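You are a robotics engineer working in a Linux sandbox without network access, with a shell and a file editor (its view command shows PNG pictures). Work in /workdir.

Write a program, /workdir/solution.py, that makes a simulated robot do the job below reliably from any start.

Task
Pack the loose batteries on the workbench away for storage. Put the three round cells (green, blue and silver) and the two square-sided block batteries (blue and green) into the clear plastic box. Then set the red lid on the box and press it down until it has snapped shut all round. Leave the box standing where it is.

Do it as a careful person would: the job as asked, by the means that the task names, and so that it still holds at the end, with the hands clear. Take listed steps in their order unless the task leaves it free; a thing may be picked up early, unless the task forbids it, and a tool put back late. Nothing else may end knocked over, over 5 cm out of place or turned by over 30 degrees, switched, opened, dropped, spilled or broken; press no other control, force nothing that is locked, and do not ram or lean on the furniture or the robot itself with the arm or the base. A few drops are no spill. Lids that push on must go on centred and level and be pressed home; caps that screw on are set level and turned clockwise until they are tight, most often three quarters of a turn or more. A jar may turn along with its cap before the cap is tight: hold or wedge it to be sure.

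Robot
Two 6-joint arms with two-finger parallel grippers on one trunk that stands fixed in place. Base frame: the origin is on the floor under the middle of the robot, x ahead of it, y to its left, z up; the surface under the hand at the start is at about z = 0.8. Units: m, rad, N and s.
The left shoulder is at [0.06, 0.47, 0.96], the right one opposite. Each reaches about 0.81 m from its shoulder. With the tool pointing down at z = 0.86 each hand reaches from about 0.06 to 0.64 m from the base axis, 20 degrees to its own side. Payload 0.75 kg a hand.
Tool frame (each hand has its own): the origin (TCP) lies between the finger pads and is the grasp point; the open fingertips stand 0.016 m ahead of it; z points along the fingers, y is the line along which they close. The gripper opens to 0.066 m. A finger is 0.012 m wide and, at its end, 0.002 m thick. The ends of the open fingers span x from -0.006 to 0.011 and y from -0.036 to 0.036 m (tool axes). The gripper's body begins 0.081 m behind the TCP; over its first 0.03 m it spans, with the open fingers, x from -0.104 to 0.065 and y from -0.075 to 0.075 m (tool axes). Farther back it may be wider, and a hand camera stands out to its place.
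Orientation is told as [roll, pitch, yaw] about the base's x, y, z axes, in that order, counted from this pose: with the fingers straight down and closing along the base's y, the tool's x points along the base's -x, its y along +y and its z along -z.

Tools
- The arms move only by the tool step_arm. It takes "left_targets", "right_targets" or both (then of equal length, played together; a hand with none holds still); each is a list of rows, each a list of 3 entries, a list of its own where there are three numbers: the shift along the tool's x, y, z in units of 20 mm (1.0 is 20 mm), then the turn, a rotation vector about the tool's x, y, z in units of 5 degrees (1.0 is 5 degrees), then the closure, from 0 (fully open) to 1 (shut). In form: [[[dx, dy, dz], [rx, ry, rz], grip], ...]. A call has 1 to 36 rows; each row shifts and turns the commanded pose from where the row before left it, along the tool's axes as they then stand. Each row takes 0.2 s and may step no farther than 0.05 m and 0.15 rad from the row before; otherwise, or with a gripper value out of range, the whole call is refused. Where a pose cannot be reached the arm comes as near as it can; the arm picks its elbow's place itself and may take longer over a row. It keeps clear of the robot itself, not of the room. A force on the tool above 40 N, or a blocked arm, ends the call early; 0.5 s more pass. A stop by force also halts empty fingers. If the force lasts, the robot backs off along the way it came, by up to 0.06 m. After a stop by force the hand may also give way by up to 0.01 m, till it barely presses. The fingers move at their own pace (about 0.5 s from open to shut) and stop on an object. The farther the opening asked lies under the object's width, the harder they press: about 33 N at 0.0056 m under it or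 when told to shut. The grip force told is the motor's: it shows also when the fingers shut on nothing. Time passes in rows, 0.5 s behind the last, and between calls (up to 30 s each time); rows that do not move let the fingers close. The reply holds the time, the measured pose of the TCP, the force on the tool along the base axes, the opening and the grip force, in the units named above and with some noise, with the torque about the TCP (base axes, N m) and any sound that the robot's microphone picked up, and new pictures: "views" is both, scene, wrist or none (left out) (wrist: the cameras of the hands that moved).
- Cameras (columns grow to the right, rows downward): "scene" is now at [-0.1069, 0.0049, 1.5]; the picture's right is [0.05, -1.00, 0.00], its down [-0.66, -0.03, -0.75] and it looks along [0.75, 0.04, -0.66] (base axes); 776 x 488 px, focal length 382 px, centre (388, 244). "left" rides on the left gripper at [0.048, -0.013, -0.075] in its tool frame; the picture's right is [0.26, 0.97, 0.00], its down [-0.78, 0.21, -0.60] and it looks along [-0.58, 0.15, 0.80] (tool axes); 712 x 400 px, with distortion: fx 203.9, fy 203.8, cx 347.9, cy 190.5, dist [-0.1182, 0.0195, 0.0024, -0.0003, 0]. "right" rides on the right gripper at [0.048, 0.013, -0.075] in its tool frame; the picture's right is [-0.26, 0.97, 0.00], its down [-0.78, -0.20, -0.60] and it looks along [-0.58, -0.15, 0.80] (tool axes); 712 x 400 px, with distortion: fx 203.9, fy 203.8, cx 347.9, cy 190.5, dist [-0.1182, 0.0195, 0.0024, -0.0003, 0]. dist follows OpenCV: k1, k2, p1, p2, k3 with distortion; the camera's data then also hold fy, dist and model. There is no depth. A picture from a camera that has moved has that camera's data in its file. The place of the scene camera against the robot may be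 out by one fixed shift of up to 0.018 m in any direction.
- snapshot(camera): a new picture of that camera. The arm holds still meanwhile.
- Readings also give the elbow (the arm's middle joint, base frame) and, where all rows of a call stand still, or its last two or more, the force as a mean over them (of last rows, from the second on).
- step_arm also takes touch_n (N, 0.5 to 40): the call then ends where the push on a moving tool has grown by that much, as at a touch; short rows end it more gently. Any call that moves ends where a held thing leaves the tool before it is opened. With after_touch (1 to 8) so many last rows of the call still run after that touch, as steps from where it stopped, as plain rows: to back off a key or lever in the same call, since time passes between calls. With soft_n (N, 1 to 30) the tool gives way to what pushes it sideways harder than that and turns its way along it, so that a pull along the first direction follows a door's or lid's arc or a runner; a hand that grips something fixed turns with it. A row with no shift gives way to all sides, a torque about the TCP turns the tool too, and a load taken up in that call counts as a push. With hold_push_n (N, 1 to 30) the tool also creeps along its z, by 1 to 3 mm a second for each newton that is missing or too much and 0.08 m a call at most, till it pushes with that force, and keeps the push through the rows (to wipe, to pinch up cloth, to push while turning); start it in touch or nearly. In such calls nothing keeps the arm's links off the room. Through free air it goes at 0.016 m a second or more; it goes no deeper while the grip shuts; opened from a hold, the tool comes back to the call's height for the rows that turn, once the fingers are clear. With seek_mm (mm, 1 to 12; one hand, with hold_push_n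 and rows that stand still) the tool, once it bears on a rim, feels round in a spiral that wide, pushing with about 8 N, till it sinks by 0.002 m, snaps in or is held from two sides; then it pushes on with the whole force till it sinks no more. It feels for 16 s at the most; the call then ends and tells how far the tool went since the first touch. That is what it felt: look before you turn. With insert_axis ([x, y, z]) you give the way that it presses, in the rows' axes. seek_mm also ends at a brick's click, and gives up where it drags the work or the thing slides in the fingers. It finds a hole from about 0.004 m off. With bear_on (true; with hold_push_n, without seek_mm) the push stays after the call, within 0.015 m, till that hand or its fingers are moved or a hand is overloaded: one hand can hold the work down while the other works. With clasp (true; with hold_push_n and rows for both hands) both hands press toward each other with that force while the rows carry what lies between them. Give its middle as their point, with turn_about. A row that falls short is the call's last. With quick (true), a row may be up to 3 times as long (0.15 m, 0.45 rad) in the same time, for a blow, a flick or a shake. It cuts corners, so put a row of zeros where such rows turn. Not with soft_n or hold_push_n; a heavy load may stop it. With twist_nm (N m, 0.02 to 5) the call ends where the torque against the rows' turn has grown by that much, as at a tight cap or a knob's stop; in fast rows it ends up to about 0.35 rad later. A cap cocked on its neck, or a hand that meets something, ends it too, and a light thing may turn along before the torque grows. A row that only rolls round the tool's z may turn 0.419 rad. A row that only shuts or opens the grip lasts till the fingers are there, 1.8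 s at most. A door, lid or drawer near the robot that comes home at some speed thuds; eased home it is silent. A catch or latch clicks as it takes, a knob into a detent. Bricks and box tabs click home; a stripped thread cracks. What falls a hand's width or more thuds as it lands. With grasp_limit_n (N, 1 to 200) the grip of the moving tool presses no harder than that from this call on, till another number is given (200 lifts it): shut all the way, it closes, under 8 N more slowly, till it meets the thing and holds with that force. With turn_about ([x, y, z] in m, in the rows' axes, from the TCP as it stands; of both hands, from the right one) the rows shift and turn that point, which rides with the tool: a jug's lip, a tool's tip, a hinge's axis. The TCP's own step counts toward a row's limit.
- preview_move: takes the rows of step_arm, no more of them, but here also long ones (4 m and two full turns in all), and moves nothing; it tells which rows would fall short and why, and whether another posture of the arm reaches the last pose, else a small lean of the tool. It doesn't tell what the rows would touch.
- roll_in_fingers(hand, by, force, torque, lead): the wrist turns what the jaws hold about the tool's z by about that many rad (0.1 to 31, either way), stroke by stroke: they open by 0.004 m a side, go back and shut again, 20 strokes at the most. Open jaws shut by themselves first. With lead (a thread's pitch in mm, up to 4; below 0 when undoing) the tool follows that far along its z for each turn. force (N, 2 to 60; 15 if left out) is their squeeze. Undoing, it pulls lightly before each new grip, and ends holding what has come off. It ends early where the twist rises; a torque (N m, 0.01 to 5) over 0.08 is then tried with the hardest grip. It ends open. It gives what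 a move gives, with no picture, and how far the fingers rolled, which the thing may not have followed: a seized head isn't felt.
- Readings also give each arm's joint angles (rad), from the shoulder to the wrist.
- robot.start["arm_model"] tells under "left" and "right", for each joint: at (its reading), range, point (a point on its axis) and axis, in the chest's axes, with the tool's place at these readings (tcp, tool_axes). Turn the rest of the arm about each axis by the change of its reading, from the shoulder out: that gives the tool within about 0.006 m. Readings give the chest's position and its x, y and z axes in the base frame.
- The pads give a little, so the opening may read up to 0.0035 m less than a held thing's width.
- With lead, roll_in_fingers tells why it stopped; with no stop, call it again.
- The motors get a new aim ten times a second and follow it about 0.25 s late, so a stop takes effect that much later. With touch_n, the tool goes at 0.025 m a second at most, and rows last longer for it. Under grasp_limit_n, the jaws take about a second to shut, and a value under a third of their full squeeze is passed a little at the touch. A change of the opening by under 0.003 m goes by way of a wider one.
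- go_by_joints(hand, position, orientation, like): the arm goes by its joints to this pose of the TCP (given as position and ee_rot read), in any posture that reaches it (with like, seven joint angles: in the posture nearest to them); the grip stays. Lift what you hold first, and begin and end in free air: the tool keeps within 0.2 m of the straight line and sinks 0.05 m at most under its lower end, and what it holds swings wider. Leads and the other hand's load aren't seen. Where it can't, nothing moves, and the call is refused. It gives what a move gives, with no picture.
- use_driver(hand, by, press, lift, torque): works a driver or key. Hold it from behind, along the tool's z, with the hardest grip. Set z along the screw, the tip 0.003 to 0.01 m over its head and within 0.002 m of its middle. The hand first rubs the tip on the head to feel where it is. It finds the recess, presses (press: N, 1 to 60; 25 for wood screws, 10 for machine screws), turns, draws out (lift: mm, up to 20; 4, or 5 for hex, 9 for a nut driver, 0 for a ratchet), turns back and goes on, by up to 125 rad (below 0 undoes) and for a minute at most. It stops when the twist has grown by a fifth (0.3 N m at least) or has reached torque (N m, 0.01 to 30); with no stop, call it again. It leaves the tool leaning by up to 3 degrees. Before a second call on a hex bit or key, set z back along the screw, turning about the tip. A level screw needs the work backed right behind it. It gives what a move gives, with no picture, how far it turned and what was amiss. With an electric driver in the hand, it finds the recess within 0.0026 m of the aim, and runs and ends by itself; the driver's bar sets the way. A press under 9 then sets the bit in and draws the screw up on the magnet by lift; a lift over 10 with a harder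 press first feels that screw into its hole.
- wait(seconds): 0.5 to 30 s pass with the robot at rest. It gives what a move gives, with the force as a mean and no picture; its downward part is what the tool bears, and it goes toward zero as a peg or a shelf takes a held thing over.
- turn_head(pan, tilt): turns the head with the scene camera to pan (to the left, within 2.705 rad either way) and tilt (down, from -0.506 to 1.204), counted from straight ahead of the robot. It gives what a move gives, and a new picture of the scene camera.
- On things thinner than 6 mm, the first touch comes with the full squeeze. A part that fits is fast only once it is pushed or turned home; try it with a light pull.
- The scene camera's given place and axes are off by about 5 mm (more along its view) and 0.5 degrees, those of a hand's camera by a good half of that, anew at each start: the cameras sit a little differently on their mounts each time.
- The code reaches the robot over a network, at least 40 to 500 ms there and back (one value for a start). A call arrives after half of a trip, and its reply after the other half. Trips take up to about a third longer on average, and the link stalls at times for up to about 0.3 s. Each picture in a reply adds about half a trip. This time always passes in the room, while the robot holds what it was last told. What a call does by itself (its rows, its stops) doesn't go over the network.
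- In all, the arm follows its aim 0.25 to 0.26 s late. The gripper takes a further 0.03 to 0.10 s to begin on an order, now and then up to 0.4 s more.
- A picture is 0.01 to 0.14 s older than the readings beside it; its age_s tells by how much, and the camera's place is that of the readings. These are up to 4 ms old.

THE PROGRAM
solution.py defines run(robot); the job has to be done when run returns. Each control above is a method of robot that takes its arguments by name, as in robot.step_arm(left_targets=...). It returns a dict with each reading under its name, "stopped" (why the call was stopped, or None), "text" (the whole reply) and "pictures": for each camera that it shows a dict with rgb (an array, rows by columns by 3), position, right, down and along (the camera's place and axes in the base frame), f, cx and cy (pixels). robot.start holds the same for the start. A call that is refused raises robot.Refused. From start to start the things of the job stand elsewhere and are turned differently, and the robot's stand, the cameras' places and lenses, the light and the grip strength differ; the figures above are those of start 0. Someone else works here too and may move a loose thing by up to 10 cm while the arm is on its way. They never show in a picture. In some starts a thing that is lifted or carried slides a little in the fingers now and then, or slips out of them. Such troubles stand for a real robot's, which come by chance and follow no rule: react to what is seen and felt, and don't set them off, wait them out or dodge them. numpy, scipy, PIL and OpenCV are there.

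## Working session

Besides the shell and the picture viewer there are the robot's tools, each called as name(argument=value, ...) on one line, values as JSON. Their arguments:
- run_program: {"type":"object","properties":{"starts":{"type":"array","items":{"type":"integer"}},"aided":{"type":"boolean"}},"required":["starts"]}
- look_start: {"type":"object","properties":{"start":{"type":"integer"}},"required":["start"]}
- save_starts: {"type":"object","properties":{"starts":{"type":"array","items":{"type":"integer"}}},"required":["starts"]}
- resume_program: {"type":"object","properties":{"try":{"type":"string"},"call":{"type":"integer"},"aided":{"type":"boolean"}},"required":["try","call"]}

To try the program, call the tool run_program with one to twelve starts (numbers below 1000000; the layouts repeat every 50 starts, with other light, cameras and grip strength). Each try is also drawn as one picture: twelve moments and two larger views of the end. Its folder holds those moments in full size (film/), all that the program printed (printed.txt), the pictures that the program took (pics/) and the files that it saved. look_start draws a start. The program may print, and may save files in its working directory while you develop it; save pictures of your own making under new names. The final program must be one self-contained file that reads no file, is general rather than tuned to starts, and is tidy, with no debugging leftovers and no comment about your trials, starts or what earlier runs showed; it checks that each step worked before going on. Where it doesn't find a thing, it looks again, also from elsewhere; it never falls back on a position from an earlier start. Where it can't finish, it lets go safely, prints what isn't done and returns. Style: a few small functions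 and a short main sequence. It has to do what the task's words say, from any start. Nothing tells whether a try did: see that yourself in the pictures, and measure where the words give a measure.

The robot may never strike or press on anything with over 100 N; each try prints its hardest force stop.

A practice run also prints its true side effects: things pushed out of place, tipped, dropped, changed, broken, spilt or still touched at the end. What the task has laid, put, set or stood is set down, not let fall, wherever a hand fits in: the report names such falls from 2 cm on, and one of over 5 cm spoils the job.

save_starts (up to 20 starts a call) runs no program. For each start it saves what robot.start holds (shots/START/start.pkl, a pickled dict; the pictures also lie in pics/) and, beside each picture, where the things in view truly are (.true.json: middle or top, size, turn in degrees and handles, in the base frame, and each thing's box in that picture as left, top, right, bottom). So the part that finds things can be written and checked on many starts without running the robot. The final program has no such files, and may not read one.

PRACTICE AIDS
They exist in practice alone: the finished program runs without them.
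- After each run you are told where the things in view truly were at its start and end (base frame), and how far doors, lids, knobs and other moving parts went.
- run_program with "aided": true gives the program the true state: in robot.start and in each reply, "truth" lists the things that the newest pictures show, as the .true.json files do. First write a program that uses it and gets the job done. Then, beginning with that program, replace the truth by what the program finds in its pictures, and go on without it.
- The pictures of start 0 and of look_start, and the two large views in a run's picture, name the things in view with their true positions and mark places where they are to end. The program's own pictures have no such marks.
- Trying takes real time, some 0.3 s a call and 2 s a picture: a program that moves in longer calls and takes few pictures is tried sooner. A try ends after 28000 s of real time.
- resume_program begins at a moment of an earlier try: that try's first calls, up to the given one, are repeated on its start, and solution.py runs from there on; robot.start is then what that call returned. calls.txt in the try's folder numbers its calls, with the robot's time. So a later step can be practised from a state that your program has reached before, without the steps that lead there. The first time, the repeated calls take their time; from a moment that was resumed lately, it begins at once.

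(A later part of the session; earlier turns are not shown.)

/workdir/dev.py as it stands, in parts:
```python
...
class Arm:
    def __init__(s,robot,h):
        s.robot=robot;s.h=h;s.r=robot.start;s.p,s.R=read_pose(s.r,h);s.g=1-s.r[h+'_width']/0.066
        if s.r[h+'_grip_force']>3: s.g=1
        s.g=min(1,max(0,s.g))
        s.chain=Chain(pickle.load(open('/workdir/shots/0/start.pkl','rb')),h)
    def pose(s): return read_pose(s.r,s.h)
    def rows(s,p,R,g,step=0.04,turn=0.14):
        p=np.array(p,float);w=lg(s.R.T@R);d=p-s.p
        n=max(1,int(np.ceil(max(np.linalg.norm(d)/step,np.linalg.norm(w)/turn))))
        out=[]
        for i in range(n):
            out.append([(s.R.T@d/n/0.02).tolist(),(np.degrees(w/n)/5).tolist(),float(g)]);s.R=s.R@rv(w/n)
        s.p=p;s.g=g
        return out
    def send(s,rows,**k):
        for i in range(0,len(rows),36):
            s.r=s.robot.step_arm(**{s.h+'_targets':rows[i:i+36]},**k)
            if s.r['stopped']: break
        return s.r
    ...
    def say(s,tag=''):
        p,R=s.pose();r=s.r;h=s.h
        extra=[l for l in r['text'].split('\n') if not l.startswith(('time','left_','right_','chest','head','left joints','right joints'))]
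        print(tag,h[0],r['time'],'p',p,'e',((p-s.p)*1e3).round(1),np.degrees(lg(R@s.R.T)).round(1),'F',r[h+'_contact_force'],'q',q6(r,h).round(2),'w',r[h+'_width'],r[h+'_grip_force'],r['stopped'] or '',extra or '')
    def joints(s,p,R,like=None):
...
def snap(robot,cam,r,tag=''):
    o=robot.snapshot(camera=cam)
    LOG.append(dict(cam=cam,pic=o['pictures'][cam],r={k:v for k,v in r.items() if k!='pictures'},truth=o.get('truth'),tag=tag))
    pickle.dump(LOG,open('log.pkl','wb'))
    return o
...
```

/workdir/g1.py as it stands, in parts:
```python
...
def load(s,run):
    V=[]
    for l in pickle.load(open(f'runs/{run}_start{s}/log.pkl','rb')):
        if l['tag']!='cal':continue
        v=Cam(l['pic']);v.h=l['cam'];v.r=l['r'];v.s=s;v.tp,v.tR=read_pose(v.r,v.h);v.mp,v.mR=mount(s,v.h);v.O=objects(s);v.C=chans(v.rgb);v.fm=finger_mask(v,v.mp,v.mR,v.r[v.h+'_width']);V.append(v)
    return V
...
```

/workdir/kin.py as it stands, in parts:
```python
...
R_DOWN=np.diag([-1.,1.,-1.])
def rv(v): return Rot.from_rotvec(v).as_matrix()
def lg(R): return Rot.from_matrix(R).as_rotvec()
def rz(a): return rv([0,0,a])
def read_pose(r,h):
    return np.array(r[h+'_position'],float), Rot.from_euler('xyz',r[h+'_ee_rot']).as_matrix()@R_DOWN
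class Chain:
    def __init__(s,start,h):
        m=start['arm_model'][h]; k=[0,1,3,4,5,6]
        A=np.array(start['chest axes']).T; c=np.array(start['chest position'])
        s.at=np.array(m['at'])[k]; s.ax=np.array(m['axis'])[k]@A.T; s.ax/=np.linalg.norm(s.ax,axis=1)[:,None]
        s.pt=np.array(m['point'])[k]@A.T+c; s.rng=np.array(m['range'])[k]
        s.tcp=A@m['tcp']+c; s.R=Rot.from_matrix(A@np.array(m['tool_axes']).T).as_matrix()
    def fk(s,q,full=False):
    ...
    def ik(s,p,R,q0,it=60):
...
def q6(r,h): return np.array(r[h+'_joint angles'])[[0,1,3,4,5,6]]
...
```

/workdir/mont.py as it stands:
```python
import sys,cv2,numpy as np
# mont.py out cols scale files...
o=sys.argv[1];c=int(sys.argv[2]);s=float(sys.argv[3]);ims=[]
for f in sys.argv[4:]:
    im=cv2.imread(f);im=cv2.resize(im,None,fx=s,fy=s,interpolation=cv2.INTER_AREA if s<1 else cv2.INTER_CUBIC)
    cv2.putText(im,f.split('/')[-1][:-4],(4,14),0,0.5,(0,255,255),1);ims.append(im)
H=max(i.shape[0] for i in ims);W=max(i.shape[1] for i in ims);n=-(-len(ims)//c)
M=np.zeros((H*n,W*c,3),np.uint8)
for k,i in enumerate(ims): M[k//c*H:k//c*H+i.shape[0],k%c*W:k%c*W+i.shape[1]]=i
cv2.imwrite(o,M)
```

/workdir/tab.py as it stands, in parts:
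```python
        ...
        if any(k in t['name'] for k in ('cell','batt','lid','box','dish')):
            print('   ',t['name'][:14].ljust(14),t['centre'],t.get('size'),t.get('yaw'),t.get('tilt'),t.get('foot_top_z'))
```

View /workdir/runs/004_start0/film.png

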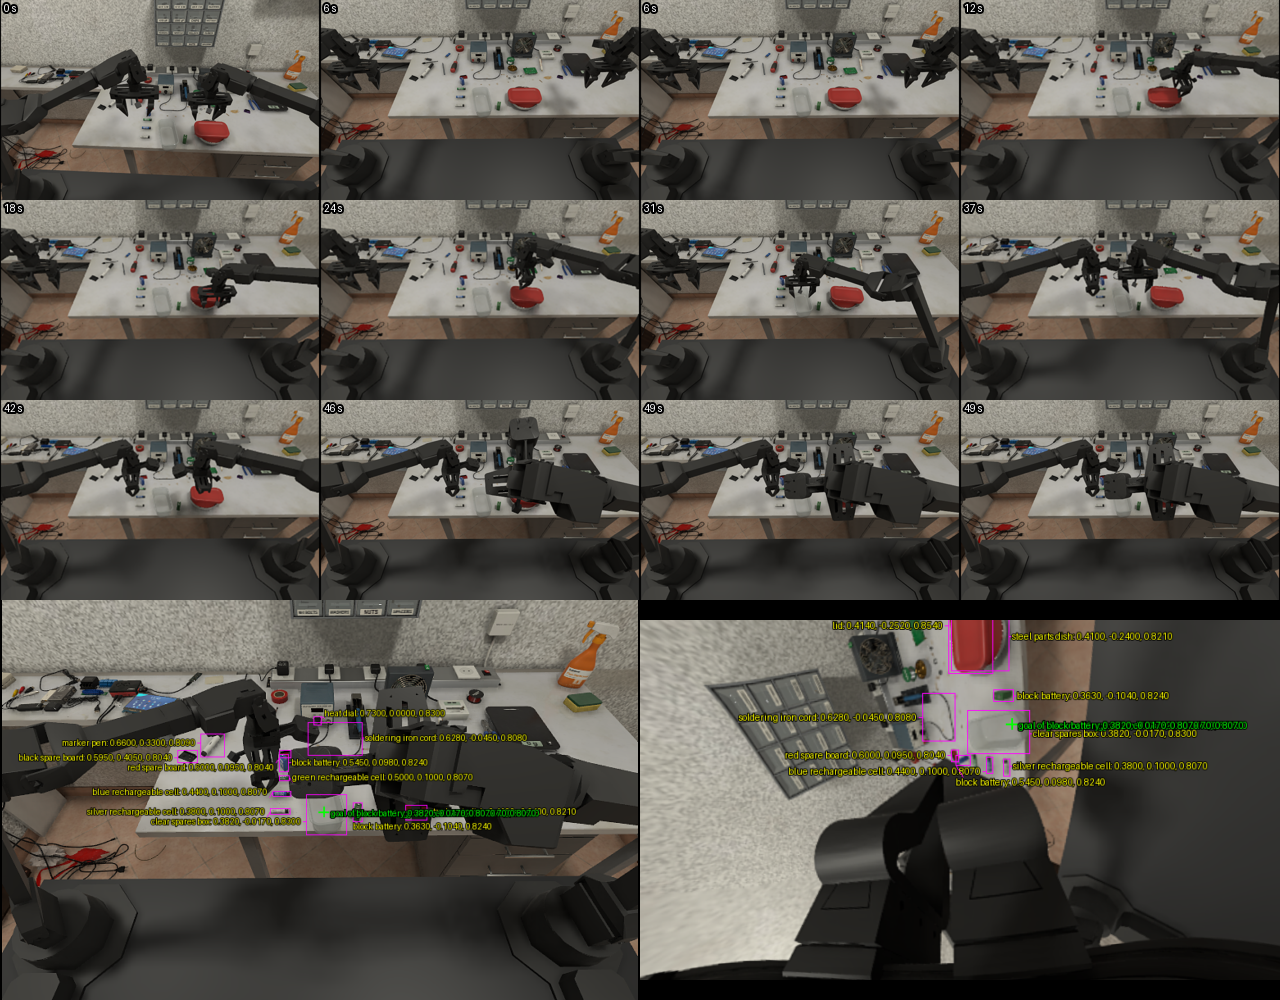

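```bash
cd /workdir && cat > mot.py <<'E'
import numpy as np,pickle,builtins,os
from kin import *
np.set_printoptions(precision=4,suppress=True,linewidth=200)
def print(*a):
    with open("log.txt","a") as f: builtins.print(*a,file=f)
D=np.radians
CAL={(0,'right'):((-3.15,-0.56,-1.26),(-0.28,-0.05,-0.12,0.86,-0.69,-4.58)),(0,'left'):((2.38,-0.64,1.72),(0.07,0.38,-0.14,-0.41,0.89,3.26)),
(1,'right'):((-2.13,3.15,-1.66),(1.65,0.07,-0.08,-4.78,-0.85,2.18)),(1,'left'):((5.17,0.83,1.25),(-0.4,-0.03,0.25,1.26,1.27,-2.24)),
(2,'right'):((10.07,-1.36,1.09),(0.23,0.09,0.38,-0.46,2.61,-0.13)),(2,'left'):((-1.86,-3.46,-1.45),(0.91,0.31,-0.57,-3.21,0.01,-2.48)),
(4,'right'):((-2.27,1.53,-0.61),(0.53,0.27,-0.4,-1.72,-0.13,-3.44)),(4,'left'):((-4.55,0.61,-0.19),(-0.49,0.23,-0.66,1.7,-0.59,2.21))}
UP=np.array([-2,-4,-3,-2,-3,-2])/1e3
DN=np.array([2,22,3,2,3,2])/1e3
S0=pickle.load(open('/workdir/shots/0/start.pkl','rb'))
class Rig:
    def __init__(s,robot):
        s.robot=robot;s.start=int(os.getcwd().split('start')[-1].split('_')[0]);s.r=robot.start;s.T={};s.LOG=[];s.n=0
        s.arms={h:Arm(s,h) for h in('left','right')};s.take(robot.start,True)
    def take(s,r,reset=False):
        s.r=r
        for a in s.arms.values(): a.take(r,reset or 'commanded pose is now' in r['text'])
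        s.truth(r)
    def truth(s,r):
        for t in r.get('truth') or []:
            n=t['name']
            if 'block' in n:
                c=[k for k in s.T if 'block' in k];d=[np.linalg.norm(np.subtract(s.T[k]['centre'],t['centre'])) for k in c]
                n=c[int(np.argmin(d))] if len(c)==2 or (c and d[0]<0.01) else 'block%d'%len(c)
            s.T[n]=t
    def tell(s,*names):
        for k,t in s.T.items():
            if any(n in k for n in names): print('    T',k,t['centre'],t.get('yaw'),t.get('tilt'),t.get('foot_top_z'),{a:b for a,b in t.items() if a not in('name','centre','yaw','tilt','foot_top_z','size','box')} or '')
    def snap(s,cam,tag=''):
        o=s.robot.snapshot(camera=cam);s.truth(o);s.n+=1
        s.LOG.append(dict(cam=cam,pic=o['pictures'][cam],r={k:v for k,v in s.r.items() if k!='pictures'},truth=o.get('truth'),tag=tag))
        pickle.dump(s.LOG,open('log.pkl','wb'));print('  snap',s.n,cam,tag)
class Arm:
    def __init__(s,rig,h):
        s.rig=rig;s.h=h;s.chain=Chain(rig.robot.start if 'arm_model' in rig.robot.start else S0,h)
        b,d=CAL.get((rig.start,h),(np.zeros(3),np.zeros(6)));s.b=np.array(b)/1e3;s.d=D(d)
        r=rig.r;s.g=1. if r[h+'_grip_force']>3 else float(np.clip(1-r[h+'_width']/0.066,0,1))
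    def take(s,r,reset):
        p,R=read_pose(r,s.h);q=q6(r,s.h);pp,RR,J,_=s.chain.fk(q,True);W=np.r_[1,1,1,.2,.2,.2];J=J*W[:,None]
        s.q=q+np.linalg.solve(J.T@J+0.03**2*np.eye(6),J.T@(W*np.r_[p-pp,lg(R@RR.T)]))
        if reset: s.cp,s.cR,s.cq=p,R,s.q.copy()
    def pose(s,q=None):
        p,R=s.chain.fk((s.q if q is None else q)+s.d);return p+s.b,R
    def solve(s,p,R,seed):
        q,ok=s.chain.ik(np.array(p)-s.b,R,seed+s.d)
        if not ok: print('IK FAIL',p)
        return q-s.d
    def play(s,Q,g=None,hold=0,**k):
        s.g=s.g if g is None else g;rows=[];e=s.q-s.cq;last=s.q
        for q in Q:
            dq=q-last;last=q
            e=np.where(dq>.0015,np.minimum(e,UP),np.where(dq<-.0015,np.maximum(e,DN),e))
            big=np.abs(q-s.q)>0.1;e=np.where(big,np.clip(e,UP*1.5,DN*1.3),e)
            s.cq=q-e;p,R=s.chain.fk(s.cq)
            rows.append([(s.cR.T@(p-s.cp)/0.02).tolist(),(np.degrees(lg(s.cR.T@R))/5).tolist(),float(s.g)]);s.cp,s.cR=p,R
        rows+=[[[0,0,0],[0,0,0],float(s.g)]]*hold
        for i in range(0,len(rows),36):
            r=s.rig.robot.step_arm(**{s.h+'_targets':rows[i:i+36]},**k);s.rig.n+=1;s.rig.take(r)
            if r['stopped']: break
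        return r
    def grip(s,g,**k):
        s.play([],g,hold=k.pop('hold',1),**k);s.say('grip')
    def line(s,p,R=None,g=None,step=0.02,say=True,**k):
        p0,R0=s.pose();R=s.tR if R is None else R;p=np.array(p,float);w=lg(R@R0.T);s.tp,s.tR=p,R
        n=max(1,int(np.ceil(max(np.linalg.norm(p-p0)/step,np.linalg.norm(w)/0.1))));Q=[];q=s.q
        for t in np.arange(1,n+1)/n: q=s.solve(p0+(p-p0)*t,rv(w*t)@R0,q);Q.append(q)
        r=s.play(Q,g,**k)
        if say: s.say('line')
        return r
    def seed(s,p,R):
        best=None;sh=s.chain.pt[1];w=np.array(p)-0.2*R[:,2]-sh
        for f in(-2.2,-1,0,1,2.2):
            for wr in(-1,1):
                for ro in(-2,0,2):
                    q,ok=s.chain.ik(np.array(p)-s.b,R,np.array([np.arctan2(w[1],w[0]),0.2,1.5,f,wr,ro]),30)
                    c=np.linalg.norm(q-s.q)+0.5*abs(q[3])+0.3*abs(q[5])
                    if ok and (best is None or c<best[0]): best=(c,q)
        return best[1]-s.d
    def swing(s,p,R,g=None,q=None):
        q=s.seed(p,R) if q is None else s.solve(p,R,np.array(q));s.tp,s.tR=np.array(p,float),R;n=1
        while True:
            Q=[s.q+(q-s.q)*t for t in np.arange(n+1)/n];P=[s.chain.fk(x) for x in Q]
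            if all(np.linalg.norm(a[0]-b[0])<0.03 and np.linalg.norm(lg(a[1].T@b[1]))<0.1 for a,b in zip(P,P[1:])) and np.abs(q-s.q).max()/n<0.12: break
            n+=2
        s.play(Q[1:],g);s.say('swing');print('   wanted q',q.round(2))
    def err(s):
        p,R=s.pose();return (p-s.tp)*1e3,np.degrees(lg(R@s.tR.T))
    def settle(s,tol=0.8,n=6):
        h=[]
        for i in range(n):
            e,w=s.err();h.append(e.round(1).tolist())
            if np.linalg.norm(e)<tol and np.linalg.norm(w)<1.2: break
            s.line(s.tp,s.tR,say=False)
        s.say('settle%d'%i);print('      ',h)
    def say(s,tag=''):
        p,R=s.pose();r=s.rig.r;h=s.h;e,w=s.err()
        extra=[l for l in r['text'].split('\n') if not l.startswith(('time','left_','right_','chest','head','left joints','right joints'))]
        print(s.rig.n,tag,h[0],p,'e',e.round(1),w.round(1),'F',r[h+'_contact_force'],'q',s.q.round(2),'w',r[h+'_width'],r[h+'_grip_force'],r['stopped'] or '',extra or '')
def aim(az,lean,roll=0):
    return rz(az)@rv([0,-lean,0])@np.diag([1.,-1,-1])@rz(roll)
def rim_point(c,yaw,az):
    """point of the lid outline whose inward normal has azimuth az"""
    n=rz(-yaw)@-np.array([np.cos(az),np.sin(az),0]);s=np.sign(n.round(3))
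    return np.array([c[0],c[1],0])+rz(yaw)@(s*[.0554,.0194,0]+.029*n)
E
cat > solution.py <<'E'
import sys
sys.path.insert(0,'/workdir')
from mot import *
def run(robot):
    G=Rig(robot);a=G.arms['right'];l=G.arms['left']
    l.line([0.3,0.47,1.07],R_DOWN,step=0.03)
    G.take(robot.turn_head(pan=-0.1,tilt=0.9));G.n+=1
    pitch={0:30,1:40,2:22,4:35}[G.start]
    t=G.T['lid'];az=D(60);e=rim_point(t['centre'],D(t['yaw']),az)+[0,0,.842]
    R=aim(az,D(90-pitch),D(90));up=R[:,1]*np.sign(R[2,1])
    w=0.024
    p=e+up*w/2+R[:,2]*(0.006-0.015)-R[:,0]*0.0035
    a.swing(p+[0,0,0.1]-R[:,2]*0.03,R,g=1-0.042/0.066)
    a.line(p-R[:,2]*0.035);a.settle();G.snap('right')
    a.line(p,step=0.008);a.settle();G.snap('right');G.tell('lid','dish')
    a.grip(1,grasp_limit_n=12);G.snap('right');G.tell('lid','dish')
    a.line(p+[0,0,0.06],step=0.008);G.snap('right');G.tell('lid','dish')
    G.take(robot.wait(seconds=20));G.n+=1;G.snap('right');G.tell('lid');a.say()
    a.grip(1,grasp_limit_n=200,hold=5);G.snap('right');G.tell('lid')
    G.take(robot.wait(seconds=20));G.n+=1;G.snap('right');G.tell('lid');a.say()
    G.snap('scene')
E
```

```text
(no output)
```

run_program(starts=[0,1,2], aided=true)

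```text
start 0: the program ran to its end; ended at 77 s after 31 calls; force stops 0; side effects: none; picture: runs/008_start0/film.png
truly, at the start (base frame, m): green rechargeable cell middle [0.5, 0.1, 0.807], turned 0.0 degrees; clear spares box middle [0.382, -0.017, 0.83], turned -171.0 degrees; blue rechargeable cell middle [0.44, 0.1, 0.807], turned 0.0 degrees; silver rechargeable cell middle [0.38, 0.1, 0.807], turned 0.0 degrees; block battery middle [0.545, 0.098, 0.824], turned -146.0 degrees; block battery middle [0.363, -0.104, 0.824], turned 168.0 degrees; lid middle [0.41, -0.24, 0.85], turned -90.0 degrees; steel parts dish middle [0.41, -0.24, 0.821], turned -90.0 degrees; soldering iron cord middle [0.628, -0.045, 0.808]; brass wool tip cleaner middle [0.66, -0.215, 0.814], turned -90.0 degrees; red spare board middle [0.6, 0.095, 0.804], turned -79.0 degrees; circuit board with a cold joint middle [0.65, -0.33, 0.806], turned -84.0 degrees
truly, at the end (base frame, m): green rechargeable cell middle [0.5, 0.1, 0.807], turned 0.0 degrees; clear spares box middle [0.382, -0.017, 0.83], turned -171.0 degrees; blue rechargeable cell middle [0.44, 0.1, 0.807], turned 0.0 degrees; silver rechargeable cell middle [0.38, 0.1, 0.807], turned 0.0 degrees; block battery middle [0.545, 0.098, 0.824], turned -146.0 degrees; block battery middle [0.363, -0.104, 0.824], turned 168.0 degrees; lid middle [0.405, -0.233, 0.85], turned -81.0 degrees; steel parts dish middle [0.408, -0.239, 0.821], turned -87.0 degrees; wing nut middle [0.608, -0.265, 0.807], turned -50.0 degrees; large washer middle [0.603, -0.225, 0.801], turned -10.0 degrees; large nut middle [0.588, -0.19, 0.803], turned -90.0 degrees; circuit board with a cold joint middle [0.65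, -0.33, 0.806], turned -84.0 degrees; purple spare board middle [0.595, -0.505, 0.804], turned -113.0 degrees; brass wool tip cleaner middle [0.66, -0.215, 0.814], turned -90.0 degrees; flux pen middle [0.704, -0.413, 0.807], turned -97.0 degrees; soldering iron cord middle [0.628, -0.045, 0.808]

start 1: the program crashed; ended at 11 s after 4 calls; force stops 0; side effects: none; picture: runs/008_start1/film.png
truly, at the start (base frame, m): green rechargeable cell middle [0.4, 0.2, 0.807], turned 0.0 degrees; clear spares box middle [0.291, 0.062, 0.83], turned 54.0 degrees; blue rechargeable cell middle [0.34, 0.2, 0.807], turned 0.0 degrees; silver rechargeable cell middle [0.28, 0.2, 0.807], turned 0.0 degrees; block battery middle [0.449, 0.159, 0.824], turned 173.0 degrees; block battery middle [0.413, -0.002, 0.824], turned -159.0 degrees; lid middle [0.31, -0.14, 0.85], turned -90.0 degrees; steel parts dish middle [0.31, -0.14, 0.821], turned -90.0 degrees; red spare board middle [0.5, 0.195, 0.804], turned -79.0 degrees; soldering iron cord middle [0.528, 0.055, 0.808]; touch stylus middle [0.581, 0.331, 0.804], turned 104.0 degrees; brass wool tip cleaner middle [0.56, -0.115, 0.814], turned -90.0 degrees; marker pen middle [0.56, 0.43, 0.809], turned -20.0 degrees; cross screwdriver middle [0.64, 0.255, 0.815], turned -6.0 degrees; black spare board middle [0.495, 0.505, 0.804], turned -116.0 degrees; circuit board with a cold joint middle [0.55, -0.23, 0.806], turned -84.0 degrees
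truly, at the end (base frame, m): green rechargeable cell middle [0.4, 0.2, 0.807], turned 0.0 degrees; clear spares box middle [0.291, 0.062, 0.83], turned 54.0 degrees; blue rechargeable cell middle [0.34, 0.2, 0.807], turned 0.0 degrees; silver rechargeable cell middle [0.28, 0.2, 0.807], turned 0.0 degrees; block battery middle [0.449, 0.159, 0.824], turned 173.0 degrees; block battery middle [0.413, -0.002, 0.824], turned -159.0 degrees; lid middle [0.31, -0.14, 0.85], turned -90.0 degrees; steel parts dish middle [0.31, -0.14, 0.821], turned -90.0 degrees; wing nut middle [0.508, -0.165, 0.807], turned -50.0 degrees; large washer middle [0.503, -0.125, 0.801], turned -10.0 degrees; large nut middle [0.488, -0.09, 0.803], turned -90.0 degrees; circuit board with a cold joint middle [0.55, -0.23, 0.806], turned -84.0 degrees; black spare board middle [0.495, 0.505, 0.804], turned -116.0 degrees; brass wool tip cleaner middle [0.56, -0.115, 0.814], turned -90.0 degrees; purple spare board middle [0.495, -0.405, 0.804], turned -113.0 degrees; marker pen middle [0.56, 0.43, 0.809], turned -20.0 degrees
Traceback (most recent call last):
  File "solution.py", line 14, in run
    a.line(p-R[:,2]*0.035);a.settle();G.snap('right')
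    ~~~~~~^^^^^^^^^^^^^^^^
  File "/workdir/mot.py", line 70, in line
    r=s.play(Q,g,**k)
  File "/workdir/mot.py", line 61, in play
    r=s.rig.robot.step_arm(**{s.h+'_targets':rows[i:i+36]},**k);s.rig.n+=1;s.rig.take(r)
Refused: row 1 steps farther than a row can; nothing moved

start 2: the program ran to its end; ended at 70 s after 22 calls; force stops 0; side effects: spares box/cap is still touched; picture: runs/008_start2/film.png
truly, at the start (base frame, m): green rechargeable cell middle [0.5, 0.15, 0.807], turned 0.0 degrees; clear spares box middle [0.391, 0.015, 0.83], turned -68.0 degrees; blue rechargeable cell middle [0.44, 0.15, 0.807], turned 0.0 degrees; silver rechargeable cell middle [0.38, 0.15, 0.807], turned 0.0 degrees; block battery middle [0.503, 0.096, 0.824], turned -17.0 degrees; block battery middle [0.522, -0.025, 0.824], turned -8.0 degrees; lid middle [0.41, -0.19, 0.85], turned -90.0 degrees; steel parts dish middle [0.41, -0.19, 0.821], turned -90.0 degrees; red spare board middle [0.6, 0.145, 0.804], turned -79.0 degrees
truly, at the end (base frame, m): green rechargeable cell middle [0.5, 0.15, 0.807], turned 0.0 degrees; clear spares box middle [0.391, 0.015, 0.83], turned -68.0 degrees; blue rechargeable cell middle [0.44, 0.15, 0.807], turned 0.0 degrees; silver rechargeable cell middle [0.38, 0.15, 0.807], turned 0.0 degrees; block battery middle [0.503, 0.096, 0.824], turned -17.0 degrees; block battery middle [0.522, -0.025, 0.824], turned -8.0 degrees; lid middle [0.41, -0.19, 0.896], turned -89.0 degrees; steel parts dish middle [0.41, -0.19, 0.821], turned -90.0 degrees; wing nut middle [0.608, -0.215, 0.807], turned -50.0 degrees; large washer middle [0.603, -0.175, 0.801], turned -10.0 degrees; large nut middle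 [0.588, -0.14, 0.803], turned -90.0 degrees; circuit board with a cold joint middle [0.65, -0.28, 0.806], turned -84.0 degrees; purple spare board middle [0.595, -0.455, 0.804], turned -113.0 degrees; brass wool tip cleaner middle [0.66, -0.165, 0.814], turned -90.0 degrees; flux pen middle [0.704, -0.363, 0.807], turned -97.0 degrees; soldering iron cord middle [0.628, 0.005, 0.808]
```

```bash
cd /workdir && cat runs/008_start{0,1,2}/log.txt | cut -c1-260; python mont.py v/a.png 3 0.9 $(ls runs/008_start0/pics/*right.png | sed -n 3,5p) $(ls runs/008_start2/pics/*right.png | sed -n 3,8p)
```

```text
1 line l [0.2987 0.4687 1.0692] e [-1.3 -1.3 -0.8] [-1.2 -0.5  0.1] F [11.5, 0.5, 5.9] q [-0.02 -0.42  1.96  0.03  1.58 -0.07] w 0.066 0.1  
4 swing r [ 0.3586 -0.3416  0.9744] e [-0.6  1.2  2.5] [ 0.6 -0.5  0.4] F [11.6, -2.1, -2.7] q [-0.1  -0.24  2.51  1.37  0.96  2.69] w 0.0421 0.1  
   wanted q [-0.1  -0.24  2.51  1.36  0.95  2.7 ]
5 line r [ 0.3572 -0.3452  0.8776] e [0.2 1.4 3.2] [ 0.7 -0.6  0.1] F [2.1, 2.4, 5.9] q [-0.11  0.12  2.61  1.7   0.96  2.12] w 0.0421 0.1  
11 settle5 r [ 0.3582 -0.3463  0.8763] e [1.2 0.3 1.9] [ 0.3 -0.2 -0.1] F [7.5, -0.7, -10.3] q [-0.12  0.12  2.61  1.7   0.95  2.13] w 0.0421 0.1  
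       [[0.2, 1.4, 3.2], [-1.4, 1.1, 0.1], [0.8, -0.6, -0.1], [0.2, 0.9, 2.3], [-1.9, 2.5, 1.4], [0.3, -0.1, -1.0]]
  snap 12 right 
13 line r [ 0.3708 -0.3184  0.8611] e [-1.4  1.9  4.2] [ 0.8 -0.3 -0. ] F [-9.6, -1.0, 6.5] q [0.01 0.21 2.57 1.86 0.93 2.05] w 0.0421 0.0  
19 settle5 r [ 0.3714 -0.3184  0.8583] e [-0.8  2.   1.4] [0.3 0.2 0.1] F [4.0, -0.5, 2.2] q [0.01 0.22 2.57 1.86 0.92 2.05] w 0.0421 0.0  
       [[-1.4, 1.9, 4.2], [-0.4, 1.5, -1.1], [1.0, -0.1, 0.3], [2.2, 0.0, 2.6], [1.2, 1.3, 2.5], [-1.1, 0.6, -0.2]]
  snap 20 right 
    T lid [0.41, -0.24, 0.85] -90.0 0 [0.842, 0.859] 
    T steel parts dish [0.41, -0.24, 0.821] -90.0 0 [0.8, 0.842] 
21 grip r [ 0.3728 -0.3184  0.8617] e [0.6 1.9 4.8] [ 1.3 -0.1 -0.3] F [-2.2, -2.4, 3.0] q [0.01 0.22 2.57 1.87 0.93 2.05] w 0.0053 12.1  
  snap 22 right 
    T lid [0.404, -0.234, 0.853] -81.0 3 [0.839, 0.867] 
    T steel parts dish [0.408, -0.24, 0.823] -87.0 3 [0.797, 0.849] 
23 line r [ 0.372  -0.3216  0.9173] e [-0.2 -1.3  0.4] [-0.   0.  -0.8] F [-0.3, -2.6, -11.1] q [ 0.01 -0.03  2.55  1.65  0.85  2.39] w 0.0 26.2  
  snap 24 right 
    T lid [0.405, -0.233, 0.85] -81.0 0 [0.842, 0.859] 
    T steel parts dish [0.408, -0.239, 0.821] -87.0 0 [0.8, 0.842] 
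  snap 26 right 
    T lid [0.405, -0.233, 0.85] -81.0 0 [0.842, 0.859] 
26  r [ 0.3744 -0.3214  0.9209] e [ 2.2 -1.   4. ] [-0.2 -0.8 -0.7] F [5.0, -0.5, -7.2] q [ 0.01 -0.04  2.54  1.64  0.85  2.39] w 0.0 26.3  
27 grip r [ 0.3745 -0.3214  0.9211] e [ 2.3 -1.   4.2] [-0.2 -0.8 -0.7] F [4.9, -0.2, -6.5] q [ 0.01 -0.04  2.54  1.64  0.85  2.39] w 0.0 25.8  
  snap 28 right 
    T lid [0.405, -0.233, 0.85] -81.0 0 [0.842, 0.859] 
  snap 30 right 
    T lid [0.405, -0.233, 0.85] -81.0 0 [0.842, 0.859] 
30  r [ 0.3749 -0.3211  0.9228] e [ 2.7 -0.8  5.9] [-0.3 -1.  -0.6] F [2.4, 0.2, -4.2] q [ 0.01 -0.04  2.54  1.64  0.85  2.39] w 0.0 26.3  
  snap 31 scene 
1 line l [0.2968 0.4677 1.0718] e [-3.2 -2.3  1.8] [-0.4 -0.8 -0.4] F [12.6, -1.6, 5.7] q [ 0.02 -0.43  1.95 -0.02  1.58  0.04] w 0.066 0.0  
3 swing r [ 0.3613 -0.1911  1.0802] e [ 99.3  46.9 103.9] [ 24.2  -0.2 -26.1] F [9.1, 10.3, 1.6] q [ 0.71 -0.38  2.32 -1.77  0.01  0.54] w 0.0421 0.0  ["right hand out of reach, approached as far as the arm can: row 29 (row 29: the arm can't take that pose fro
   wanted q [ 0.62 -0.55  2.61 -2.15 -0.37  0.4 ]
1 line l [0.2992 0.4702 1.0702] e [-0.8  0.2  0.2] [-0.9 -0.3 -0.3] F [-0.9, -1.9, 4.8] q [-0.04 -0.4   1.93  0.07  1.6   0.01] w 0.0661 0.1  
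4 swing r [ 0.3565 -0.2948  0.9717] e [-0.7  1.4  3.9] [ 0.4 -0.8  0.4] F [12.7, 0.4, -5.3] q [ 0.07 -0.22  2.62  1.77  0.86  2.35] w 0.0422 0.0  
   wanted q [ 0.07 -0.21  2.62  1.76  0.85  2.35]
5 line r [ 0.3558 -0.298   0.8742] e [0.9 2.2 4.6] [ 0.8 -0.3  0. ] F [2.2, 1.5, 7.4] q [0.06 0.23 2.68 2.08 1.04 1.78] w 0.0422 0.1  
7 settle2 r [ 0.3548 -0.3005  0.8695] e [-0.1 -0.3 -0.2] [0.2 0.4 0. ] F [8.8, 1.0, -14.0] q [0.05 0.24 2.68 2.07 1.03 1.78] w 0.0422 0.0  
       [[0.9, 2.2, 4.6], [0.2, 0.7, -0.6], [-0.1, -0.3, -0.2]]
  snap 8 right 
9 line r [ 0.37   -0.271   0.8587] e [-1.1  1.1  2.2] [0.1 0.2 0.3] F [-9.0, -4.7, 7.2] q [0.18 0.32 2.61 2.21 1.01 1.76] w 0.0422 0.0  
10 settle1 r [ 0.3718 -0.2718  0.8567] e [0.7 0.3 0.2] [ 0.1 -0.2 -0.2] F [-6.4, -1.7, 9.9] q [0.18 0.33 2.61 2.22 1.02 1.74] w 0.0422 0.1  
       [[-1.1, 1.1, 2.2], [0.7, 0.3, 0.2]]
  snap 11 right 
    T lid [0.41, -0.19, 0.85] -90.0 0 [0.842, 0.859] 
    T steel parts dish [0.41, -0.19, 0.821] -90.0 0 [0.8, 0.842] 
12 grip r [ 0.372  -0.2712  0.8558] e [ 0.9  0.9 -0.7] [ 0.2 -0.4 -0. ] F [-6.4, 0.8, 8.0] q [0.18 0.34 2.61 2.23 1.03 1.73] w 0.0182 11.7  
  snap 13 right 
    T lid [0.41, -0.19, 0.851] -90.0 0 [0.842, 0.86] 
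    T steel parts dish [0.41, -0.19, 0.821] -90.0 0 [0.8, 0.842] 
14 line r [ 0.3707 -0.2725  0.9171] e [-0.4 -0.4  0.6] [ 0.3  0.3 -0.5] F [1.4, -1.4, -7.9] q [0.18 0.04 2.61 2.06 0.87 2.03] w 0.0163 11.6  
  snap 15 right 
    T lid [0.408, -0.191, 0.892] -89.0 15 [0.859, 0.925] 
    T steel parts dish [0.41, -0.19, 0.821] -90.0 0 [0.8, 0.842] 
  snap 17 right 
    T lid [0.41, -0.19, 0.896] -89.0 15 [0.863, 0.929] 
17  r [ 0.3724 -0.2716  0.9205] e [1.3 0.5 4. ] [ 0.6 -0.3 -0.3] F [3.0, 0.1, -4.7] q [0.18 0.04 2.61 2.06 0.87 2.03] w 0.016 11.4  
18 grip r [ 0.3724 -0.2716  0.9206] e [1.3 0.5 4.1] [ 0.5 -0.4 -0.3] F [4.7, 0.3, -6.1] q [0.18 0.04 2.61 2.06 0.87 2.03] w 0.016 25.0  
  snap 19 right 
    T lid [0.41, -0.19, 0.895] -89.0 15 [0.862, 0.929] 
  snap 21 right 
    T lid [0.41, -0.19, 0.896] -89.0 15 [0.862, 0.93] 
21  r [ 0.3722 -0.2717  0.922 ] e [1.1 0.4 5.5] [ 0.6 -0.6 -0.3] F [2.4, 0.3, -5.1] q [0.18 0.03 2.61 2.06 0.87 2.03] w 0.0156 24.7  
  snap 22 scene 
```

View /workdir/v/a.png

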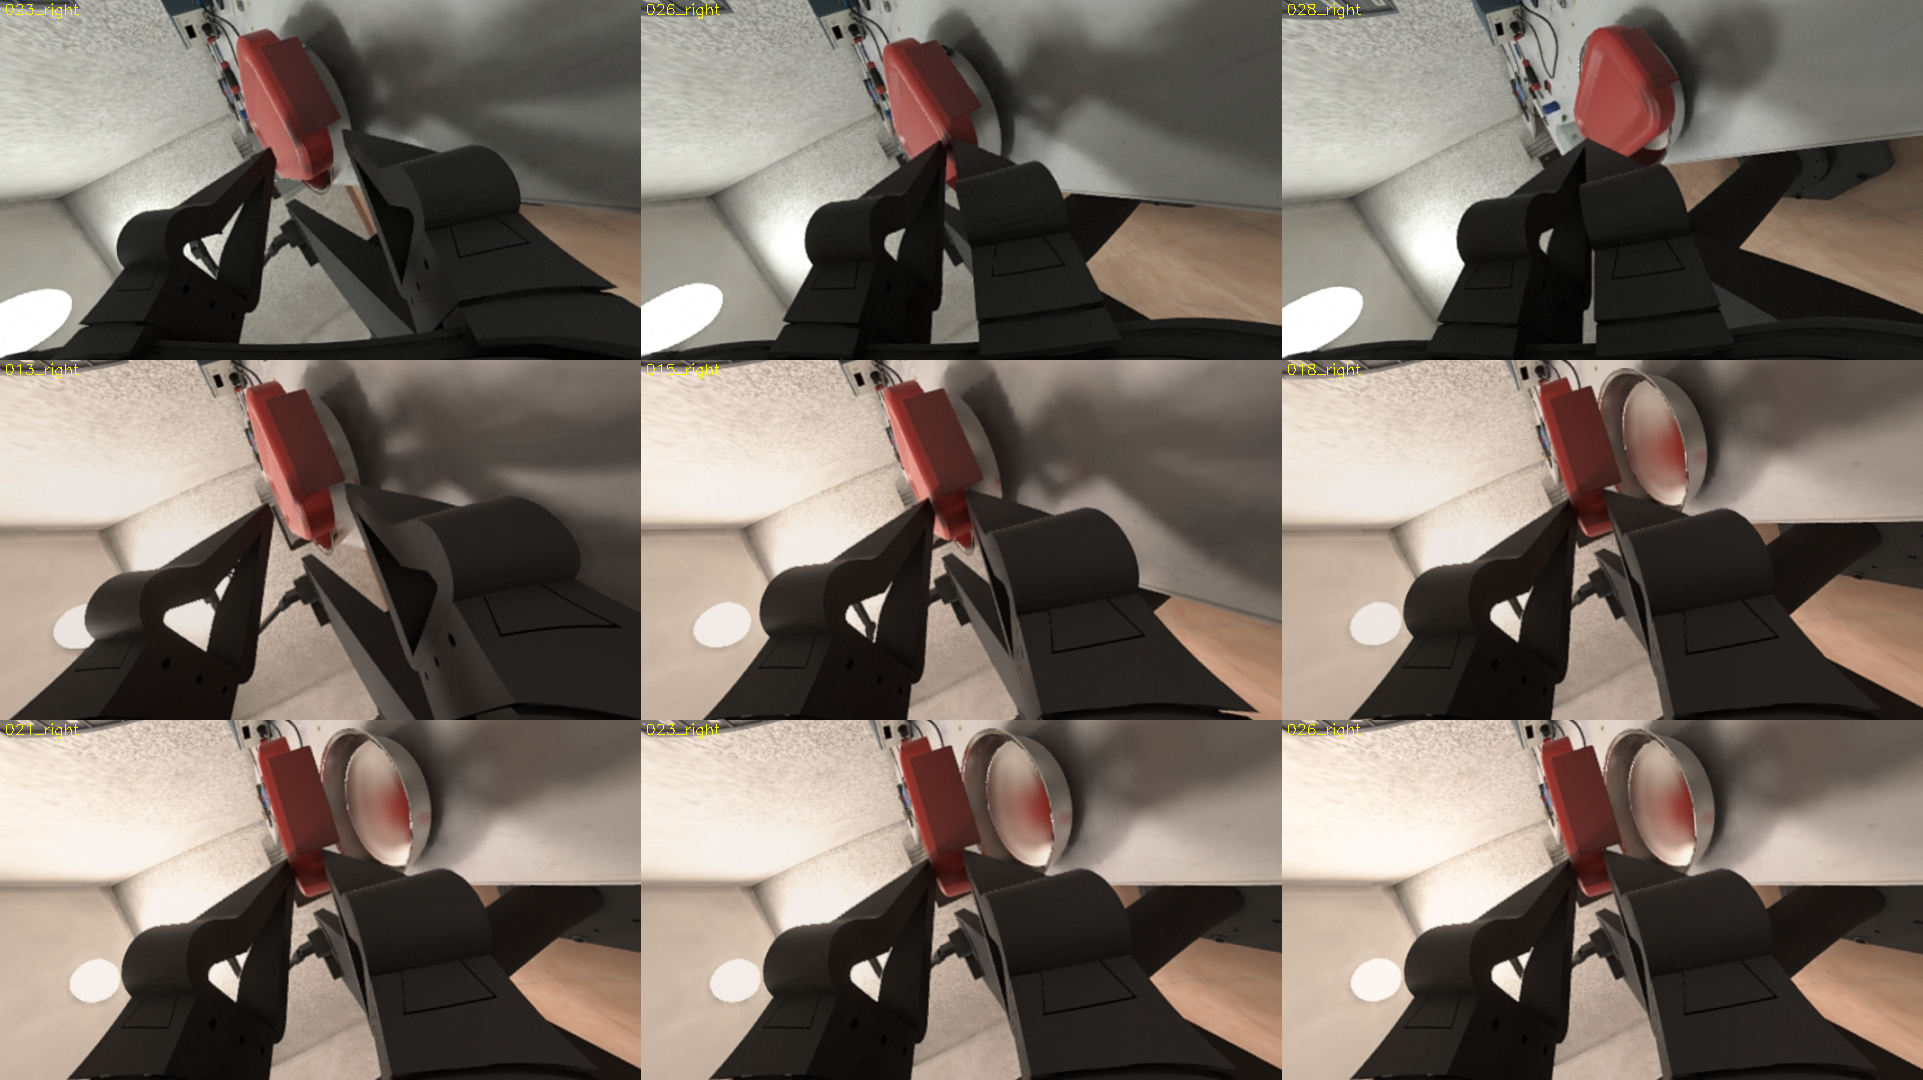

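```bash
cd /workdir && grep -o "right hand out.*" runs/008_start1/log.txt | head -2; cat > solution.py <<'E'
import sys
sys.path.insert(0,'/workdir')
import mot
from mot import *
def run(robot):
    G=Rig(robot);rng=np.random.default_rng(G.start);out=[]
    for h,sg in(('left',1),('right',-1)): G.arms[h].line([0.3,0.47*sg,1.07],R_DOWN,step=0.03)
    h,sg=(('left',1),('right',-1))[G.start%2==0]
    a=G.arms[h]
    def cmd(q,n=1):
        rows=[];q0=a.cq.copy();m0=a.q.copy();t0=G.r['time']
        for t in np.arange(1,n+1)/n:
            p,R=a.chain.fk(q0+(q-q0)*t);rows.append([(a.cR.T@(p-a.cp)/0.02).tolist(),(np.degrees(lg(a.cR.T@R))/5).tolist(),0.]);a.cp,a.cR=p,R
        a.cq=q;G.take(robot.step_arm(**{h+'_targets':rows}));out.append((q0,q.copy(),m0,a.q.copy(),G.r['time']-t0,G.r['stopped'],q6(G.r,h)))
    for p,az,lean,roll in(([.28,.2,.92],50,0,0),([.4,.1,.9],45,5,60),([.4,0,.92],55,25,0),([.53,0,.9],45,35,-40),([.37,.3,.92],60,65,90),([.38,.08,.93],100,78,90)):
        a.swing([p[0],p[1]*sg,p[2]],aim(-sg*D(az),D(lean),-sg*D(roll)));base=a.cq.copy()
        for i in range(45):
            amp=rng.choice([0.008,0.02,0.04,0.06])
            q=np.clip(a.cq+rng.normal(size=6)*amp*[.6,1,1,1,1,1],base-0.06,base+0.06);cmd(q,1+int(np.abs(q-a.cq).max()/0.025))
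    pickle.dump(out,open('out.pkl','wb'))
E
```

```text
right hand out of reach, approached as far as the arm can: row 29 (row 29: the arm can't take that pose from this posture; short by 0.008 m and 0.035 rad)"]
```

run_program(starts=[0,1,2], aided=true)

```text
start 0: the program crashed; ended at 6 s after 2 calls; force stops 0; side effects: none; picture: runs/009_start0/film.png
truly, at the start (base frame, m): green rechargeable cell middle [0.5, 0.1, 0.807], turned 0.0 degrees; clear spares box middle [0.382, -0.017, 0.83], turned -171.0 degrees; blue rechargeable cell middle [0.44, 0.1, 0.807], turned 0.0 degrees; silver rechargeable cell middle [0.38, 0.1, 0.807], turned 0.0 degrees; block battery middle [0.545, 0.098, 0.824], turned -146.0 degrees; block battery middle [0.363, -0.104, 0.824], turned 168.0 degrees; lid middle [0.41, -0.24, 0.85], turned -90.0 degrees; steel parts dish middle [0.41, -0.24, 0.821], turned -90.0 degrees; soldering iron cord middle [0.628, -0.045, 0.808]; brass wool tip cleaner middle [0.66, -0.215, 0.814], turned -90.0 degrees; red spare board middle [0.6, 0.095, 0.804], turned -79.0 degrees; circuit board with a cold joint middle [0.65, -0.33, 0.806], turned -84.0 degrees
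truly, at the end (base frame, m): green rechargeable cell middle [0.5, 0.1, 0.807], turned 0.0 degrees; clear spares box middle [0.382, -0.017, 0.83], turned -171.0 degrees; blue rechargeable cell middle [0.44, 0.1, 0.807], turned 0.0 degrees; silver rechargeable cell middle [0.38, 0.1, 0.807], turned 0.0 degrees; block battery middle [0.545, 0.098, 0.824], turned -146.0 degrees; block battery middle [0.363, -0.104, 0.824], turned 168.0 degrees; lid middle [0.41, -0.24, 0.85], turned -90.0 degrees; steel parts dish middle [0.41, -0.24, 0.821], turned -90.0 degrees; purple spare board middle [0.595, -0.505, 0.804], turned -113.0 degrees; black spare board middle [0.595, 0.405, 0.804], turned -116.0 degrees
Traceback (most recent call last):
  File "solution.py", line 16, in run
    a.swing([p[0],p[1]*sg,p[2]],aim(-sg*D(az),D(lean),-sg*D(roll)));base=a.cq.copy()
    ~~~~~~~^^^^^^^^^^^^^^^^^^^^^^^^^^^^^^^^^^^^^^^^^^^^^^^^^^^^^^^^
  File "/workdir/mot.py", line 83, in swing
    q=s.seed(p,R) if q is None else s.solve(p,R,np.array(q));s.tp,s.tR=np.array(p,float),R;n=1
      ~~~~~~^^^^^
  File "/workdir/mot.py", line 81, in seed
    return best[1]-s.d
           ~~~~^^^
TypeError: 'NoneType' object is not subscriptable

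start 1: the program crashed; ended at 6 s after 2 calls; force stops 0; side effects: none; picture: runs/009_start1/film.png
truly, at the start (base frame, m): green rechargeable cell middle [0.4, 0.2, 0.807], turned 0.0 degrees; clear spares box middle [0.291, 0.062, 0.83], turned 54.0 degrees; blue rechargeable cell middle [0.34, 0.2, 0.807], turned 0.0 degrees; silver rechargeable cell middle [0.28, 0.2, 0.807], turned 0.0 degrees; block battery middle [0.449, 0.159, 0.824], turned 173.0 degrees; block battery middle [0.413, -0.002, 0.824], turned -159.0 degrees; lid middle [0.31, -0.14, 0.85], turned -90.0 degrees; steel parts dish middle [0.31, -0.14, 0.821], turned -90.0 degrees; red spare board middle [0.5, 0.195, 0.804], turned -79.0 degrees; soldering iron cord middle [0.528, 0.055, 0.808]; touch stylus middle [0.581, 0.331, 0.804], turned 104.0 degrees; brass wool tip cleaner middle [0.56, -0.115, 0.814], turned -90.0 degrees; marker pen middle [0.56, 0.43, 0.809], turned -20.0 degrees; cross screwdriver middle [0.64, 0.255, 0.815], turned -6.0 degrees; black spare board middle [0.495, 0.505, 0.804], turned -116.0 degrees; circuit board with a cold joint middle [0.55, -0.23, 0.806], turned -84.0 degrees
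truly, at the end (base frame, m): green rechargeable cell middle [0.4, 0.2, 0.807], turned 0.0 degrees; clear spares box middle [0.291, 0.062, 0.83], turned 54.0 degrees; blue rechargeable cell middle [0.34, 0.2, 0.807], turned 0.0 degrees; silver rechargeable cell middle [0.28, 0.2, 0.807], turned 0.0 degrees; block battery middle [0.449, 0.159, 0.824], turned 173.0 degrees; block battery middle [0.413, -0.002, 0.824], turned -159.0 degrees; black spare board middle [0.495, 0.505, 0.804], turned -116.0 degrees; purple spare board middle [0.495, -0.405, 0.804], turned -113.0 degrees; parts scale tare button middle [0.524, -0.625, 0.819], slid to -0.0 (shut 0.0, open 0.002); marker pen middle [0.56, 0.43, 0.809], turned -20.0 degrees; pliers middle [0.581, -0.471, 0.807], turned 2.0 degrees; lid middle [0.31, -0.14, 0.85], turned -90.0 degrees; touch stylus middle [0.581, 0.331, 0.804], turned 104.0 degrees; steel parts dish middle [0.31, -0.14, 0.821], turned -90.0 degrees; parts scale middle [0.61, -0.57, 0.809], turned -90.0 degrees; red spare board middle [0.5, 0.195, 0.804], turned -79.0 degrees
truly, parts that move: parts scale tare button slides from 0 (shut) to 2 (open) mm: -0 at the start, -0 to -0 on the way, -0 at the end
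Traceback (most recent call last):
  File "solution.py", line 16, in run
    a.swing([p[0],p[1]*sg,p[2]],aim(-sg*D(az),D(lean),-sg*D(roll)));base=a.cq.copy()
    ~~~~~~~^^^^^^^^^^^^^^^^^^^^^^^^^^^^^^^^^^^^^^^^^^^^^^^^^^^^^^^^
  File "/workdir/mot.py", line 83, in swing
    q=s.seed(p,R) if q is None else s.solve(p,R,np.array(q));s.tp,s.tR=np.array(p,float),R;n=1
      ~~~~~~^^^^^
  File "/workdir/mot.py", line 81, in seed
    return best[1]-s.d
           ~~~~^^^
TypeError: 'NoneType' object is not subscriptable

start 2: the program crashed; ended at 6 s after 2 calls; force stops 0; side effects: none; picture: runs/009_start2/film.png
truly, at the start (base frame, m): green rechargeable cell middle [0.5, 0.15, 0.807], turned 0.0 degrees; clear spares box middle [0.391, 0.015, 0.83], turned -68.0 degrees; blue rechargeable cell middle [0.44, 0.15, 0.807], turned 0.0 degrees; silver rechargeable cell middle [0.38, 0.15, 0.807], turned 0.0 degrees; block battery middle [0.503, 0.096, 0.824], turned -17.0 degrees; block battery middle [0.522, -0.025, 0.824], turned -8.0 degrees; lid middle [0.41, -0.19, 0.85], turned -90.0 degrees; steel parts dish middle [0.41, -0.19, 0.821], turned -90.0 degrees; red spare board middle [0.6, 0.145, 0.804], turned -79.0 degrees
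truly, at the end (base frame, m): green rechargeable cell middle [0.5, 0.15, 0.807], turned 0.0 degrees; clear spares box middle [0.391, 0.015, 0.83], turned -68.0 degrees; blue rechargeable cell middle [0.44, 0.15, 0.807], turned 0.0 degrees; silver rechargeable cell middle [0.38, 0.15, 0.807], turned 0.0 degrees; block battery middle [0.503, 0.096, 0.824], turned -17.0 degrees; block battery middle [0.522, -0.025, 0.824], turned -8.0 degrees; lid middle [0.41, -0.19, 0.85], turned -90.0 degrees; steel parts dish middle [0.41, -0.19, 0.821], turned -90.0 degrees; black spare board middle [0.595, 0.455, 0.804], turned -116.0 degrees; purple spare board middle [0.595, -0.455, 0.804], turned -113.0 degrees
Traceback (most recent call last):
  File "solution.py", line 16, in run
    a.swing([p[0],p[1]*sg,p[2]],aim(-sg*D(az),D(lean),-sg*D(roll)));base=a.cq.copy()
    ~~~~~~~^^^^^^^^^^^^^^^^^^^^^^^^^^^^^^^^^^^^^^^^^^^^^^^^^^^^^^^^
  File "/workdir/mot.py", line 83, in swing
    q=s.seed(p,R) if q is None else s.solve(p,R,np.array(q));s.tp,s.tR=np.array(p,float),R;n=1
      ~~~~~~^^^^^
  File "/workdir/mot.py", line 81, in seed
    return best[1]-s.d
           ~~~~^^^
TypeError: 'NoneType' object is not subscriptable
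```

```bash
cd /workdir && cat >> kin.py <<'E'
def ry(a): return rv([0,a,0])
def ik2(S,p,R):
    w=p-0.1997*R[:,2]-S;d=np.linalg.norm(w);U,F=np.hypot(.3,.05955),.3
    if d>U+F: return []
    a=np.arctan2(np.hypot(w[0],w[1]),w[2]);up=a-np.arccos((U*U+d*d-F*F)/(2*U*d));fo=a+np.arccos((F*F+d*d-U*U)/(2*F*d))
    q0=np.arctan2(w[1],w[0]);q1=up-np.arctan2(.05955,.3);M=(rz(q0)@ry(fo)).T@R
    return [np.array([q0,q1,fo-q1,np.arctan2(s*M[1,2],s*M[0,2]),s*np.arccos(np.clip(M[2,2],-1,1)),np.arctan2(s*M[2,1],-s*M[2,0])]) for s in(1,-1)]
E
python - <<'E'
import re
s=open('/workdir/mot.py').read()
i=s.index('    def seed');j=s.index('    def swing')
s=s[:i]+'''    def seed(s,p,R):
        Q=[q-s.d for q in ik2(s.chain.pt[1],np.array(p)-s.b,R)]
        Q=[q for q in Q if (q>s.chain.rng[:,0]).all() and (q<s.chain.rng[:,1]).all()]
        return min(Q,key=lambda q:np.linalg.norm(q-s.q)+0.5*abs(q[3])+0.3*abs(q[5]))
    def jump(s,p,R,q=None):
        q=s.seed(p,R) if q is None else s.solve(p,R,np.array(q));s.tp,s.tR=np.array(p,float),R;pp,RR=s.chain.fk(q)
        r=s.rig.robot.go_by_joints(hand=s.h,position=pp.tolist(),orientation=Rot.from_matrix(RR@R_DOWN.T).as_euler('xyz').tolist(),like=[q[0],q[1],0,*q[2:]])
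        s.rig.n+=1;s.rig.take(r);s.take(r,True);s.say('jump');print('   wanted q',q.round(2))
'''+s[j:]
open('/workdir/mot.py','w').write(s)
s=open('/workdir/solution.py').read().replace("-sg*D(roll)","np.pi-sg*D(roll)").replace("a.swing(","a.jump(").replace("[.37,.3,.92],60,65","[.37,.3,.96],60,65").replace("[.38,.08,.93]","[.38,.08,.98]").replace("[.4,.1,.9]","[.4,.1,.94]").replace("[.4,0,.92]","[.4,0,.95]").replace("[.53,0,.9]","[.53,0,.95]")
open('/workdir/solution.py','w').write(s)
import sys;sys.path.insert(0,'/workdir')
from kin import *
import pickle
d=pickle.load(open('/workdir/shots/3/start.pkl','rb'))
for h in('left','right'):
    c=Chain(d,h);q=np.array([.3,.4,1.2,1,-.7,2]);print(ik2(c.pt[1],*c.fk(q)))
E
```

```text
[array([-0.29992814,  0.39972117,  1.20019852,  2.14041396,  0.69963915,
        1.14154858]), array([-0.29992814,  0.39972117,  1.20019852, -1.00117869, -0.69963915,
       -2.00004408])]
[array([ 0.29977532,  0.40021287,  1.19957107, -2.14027297,  0.69919609,
       -1.14168148]), array([ 0.29977532,  0.40021287,  1.19957107,  1.00131969, -0.69919609,
        1.99991117])]
```

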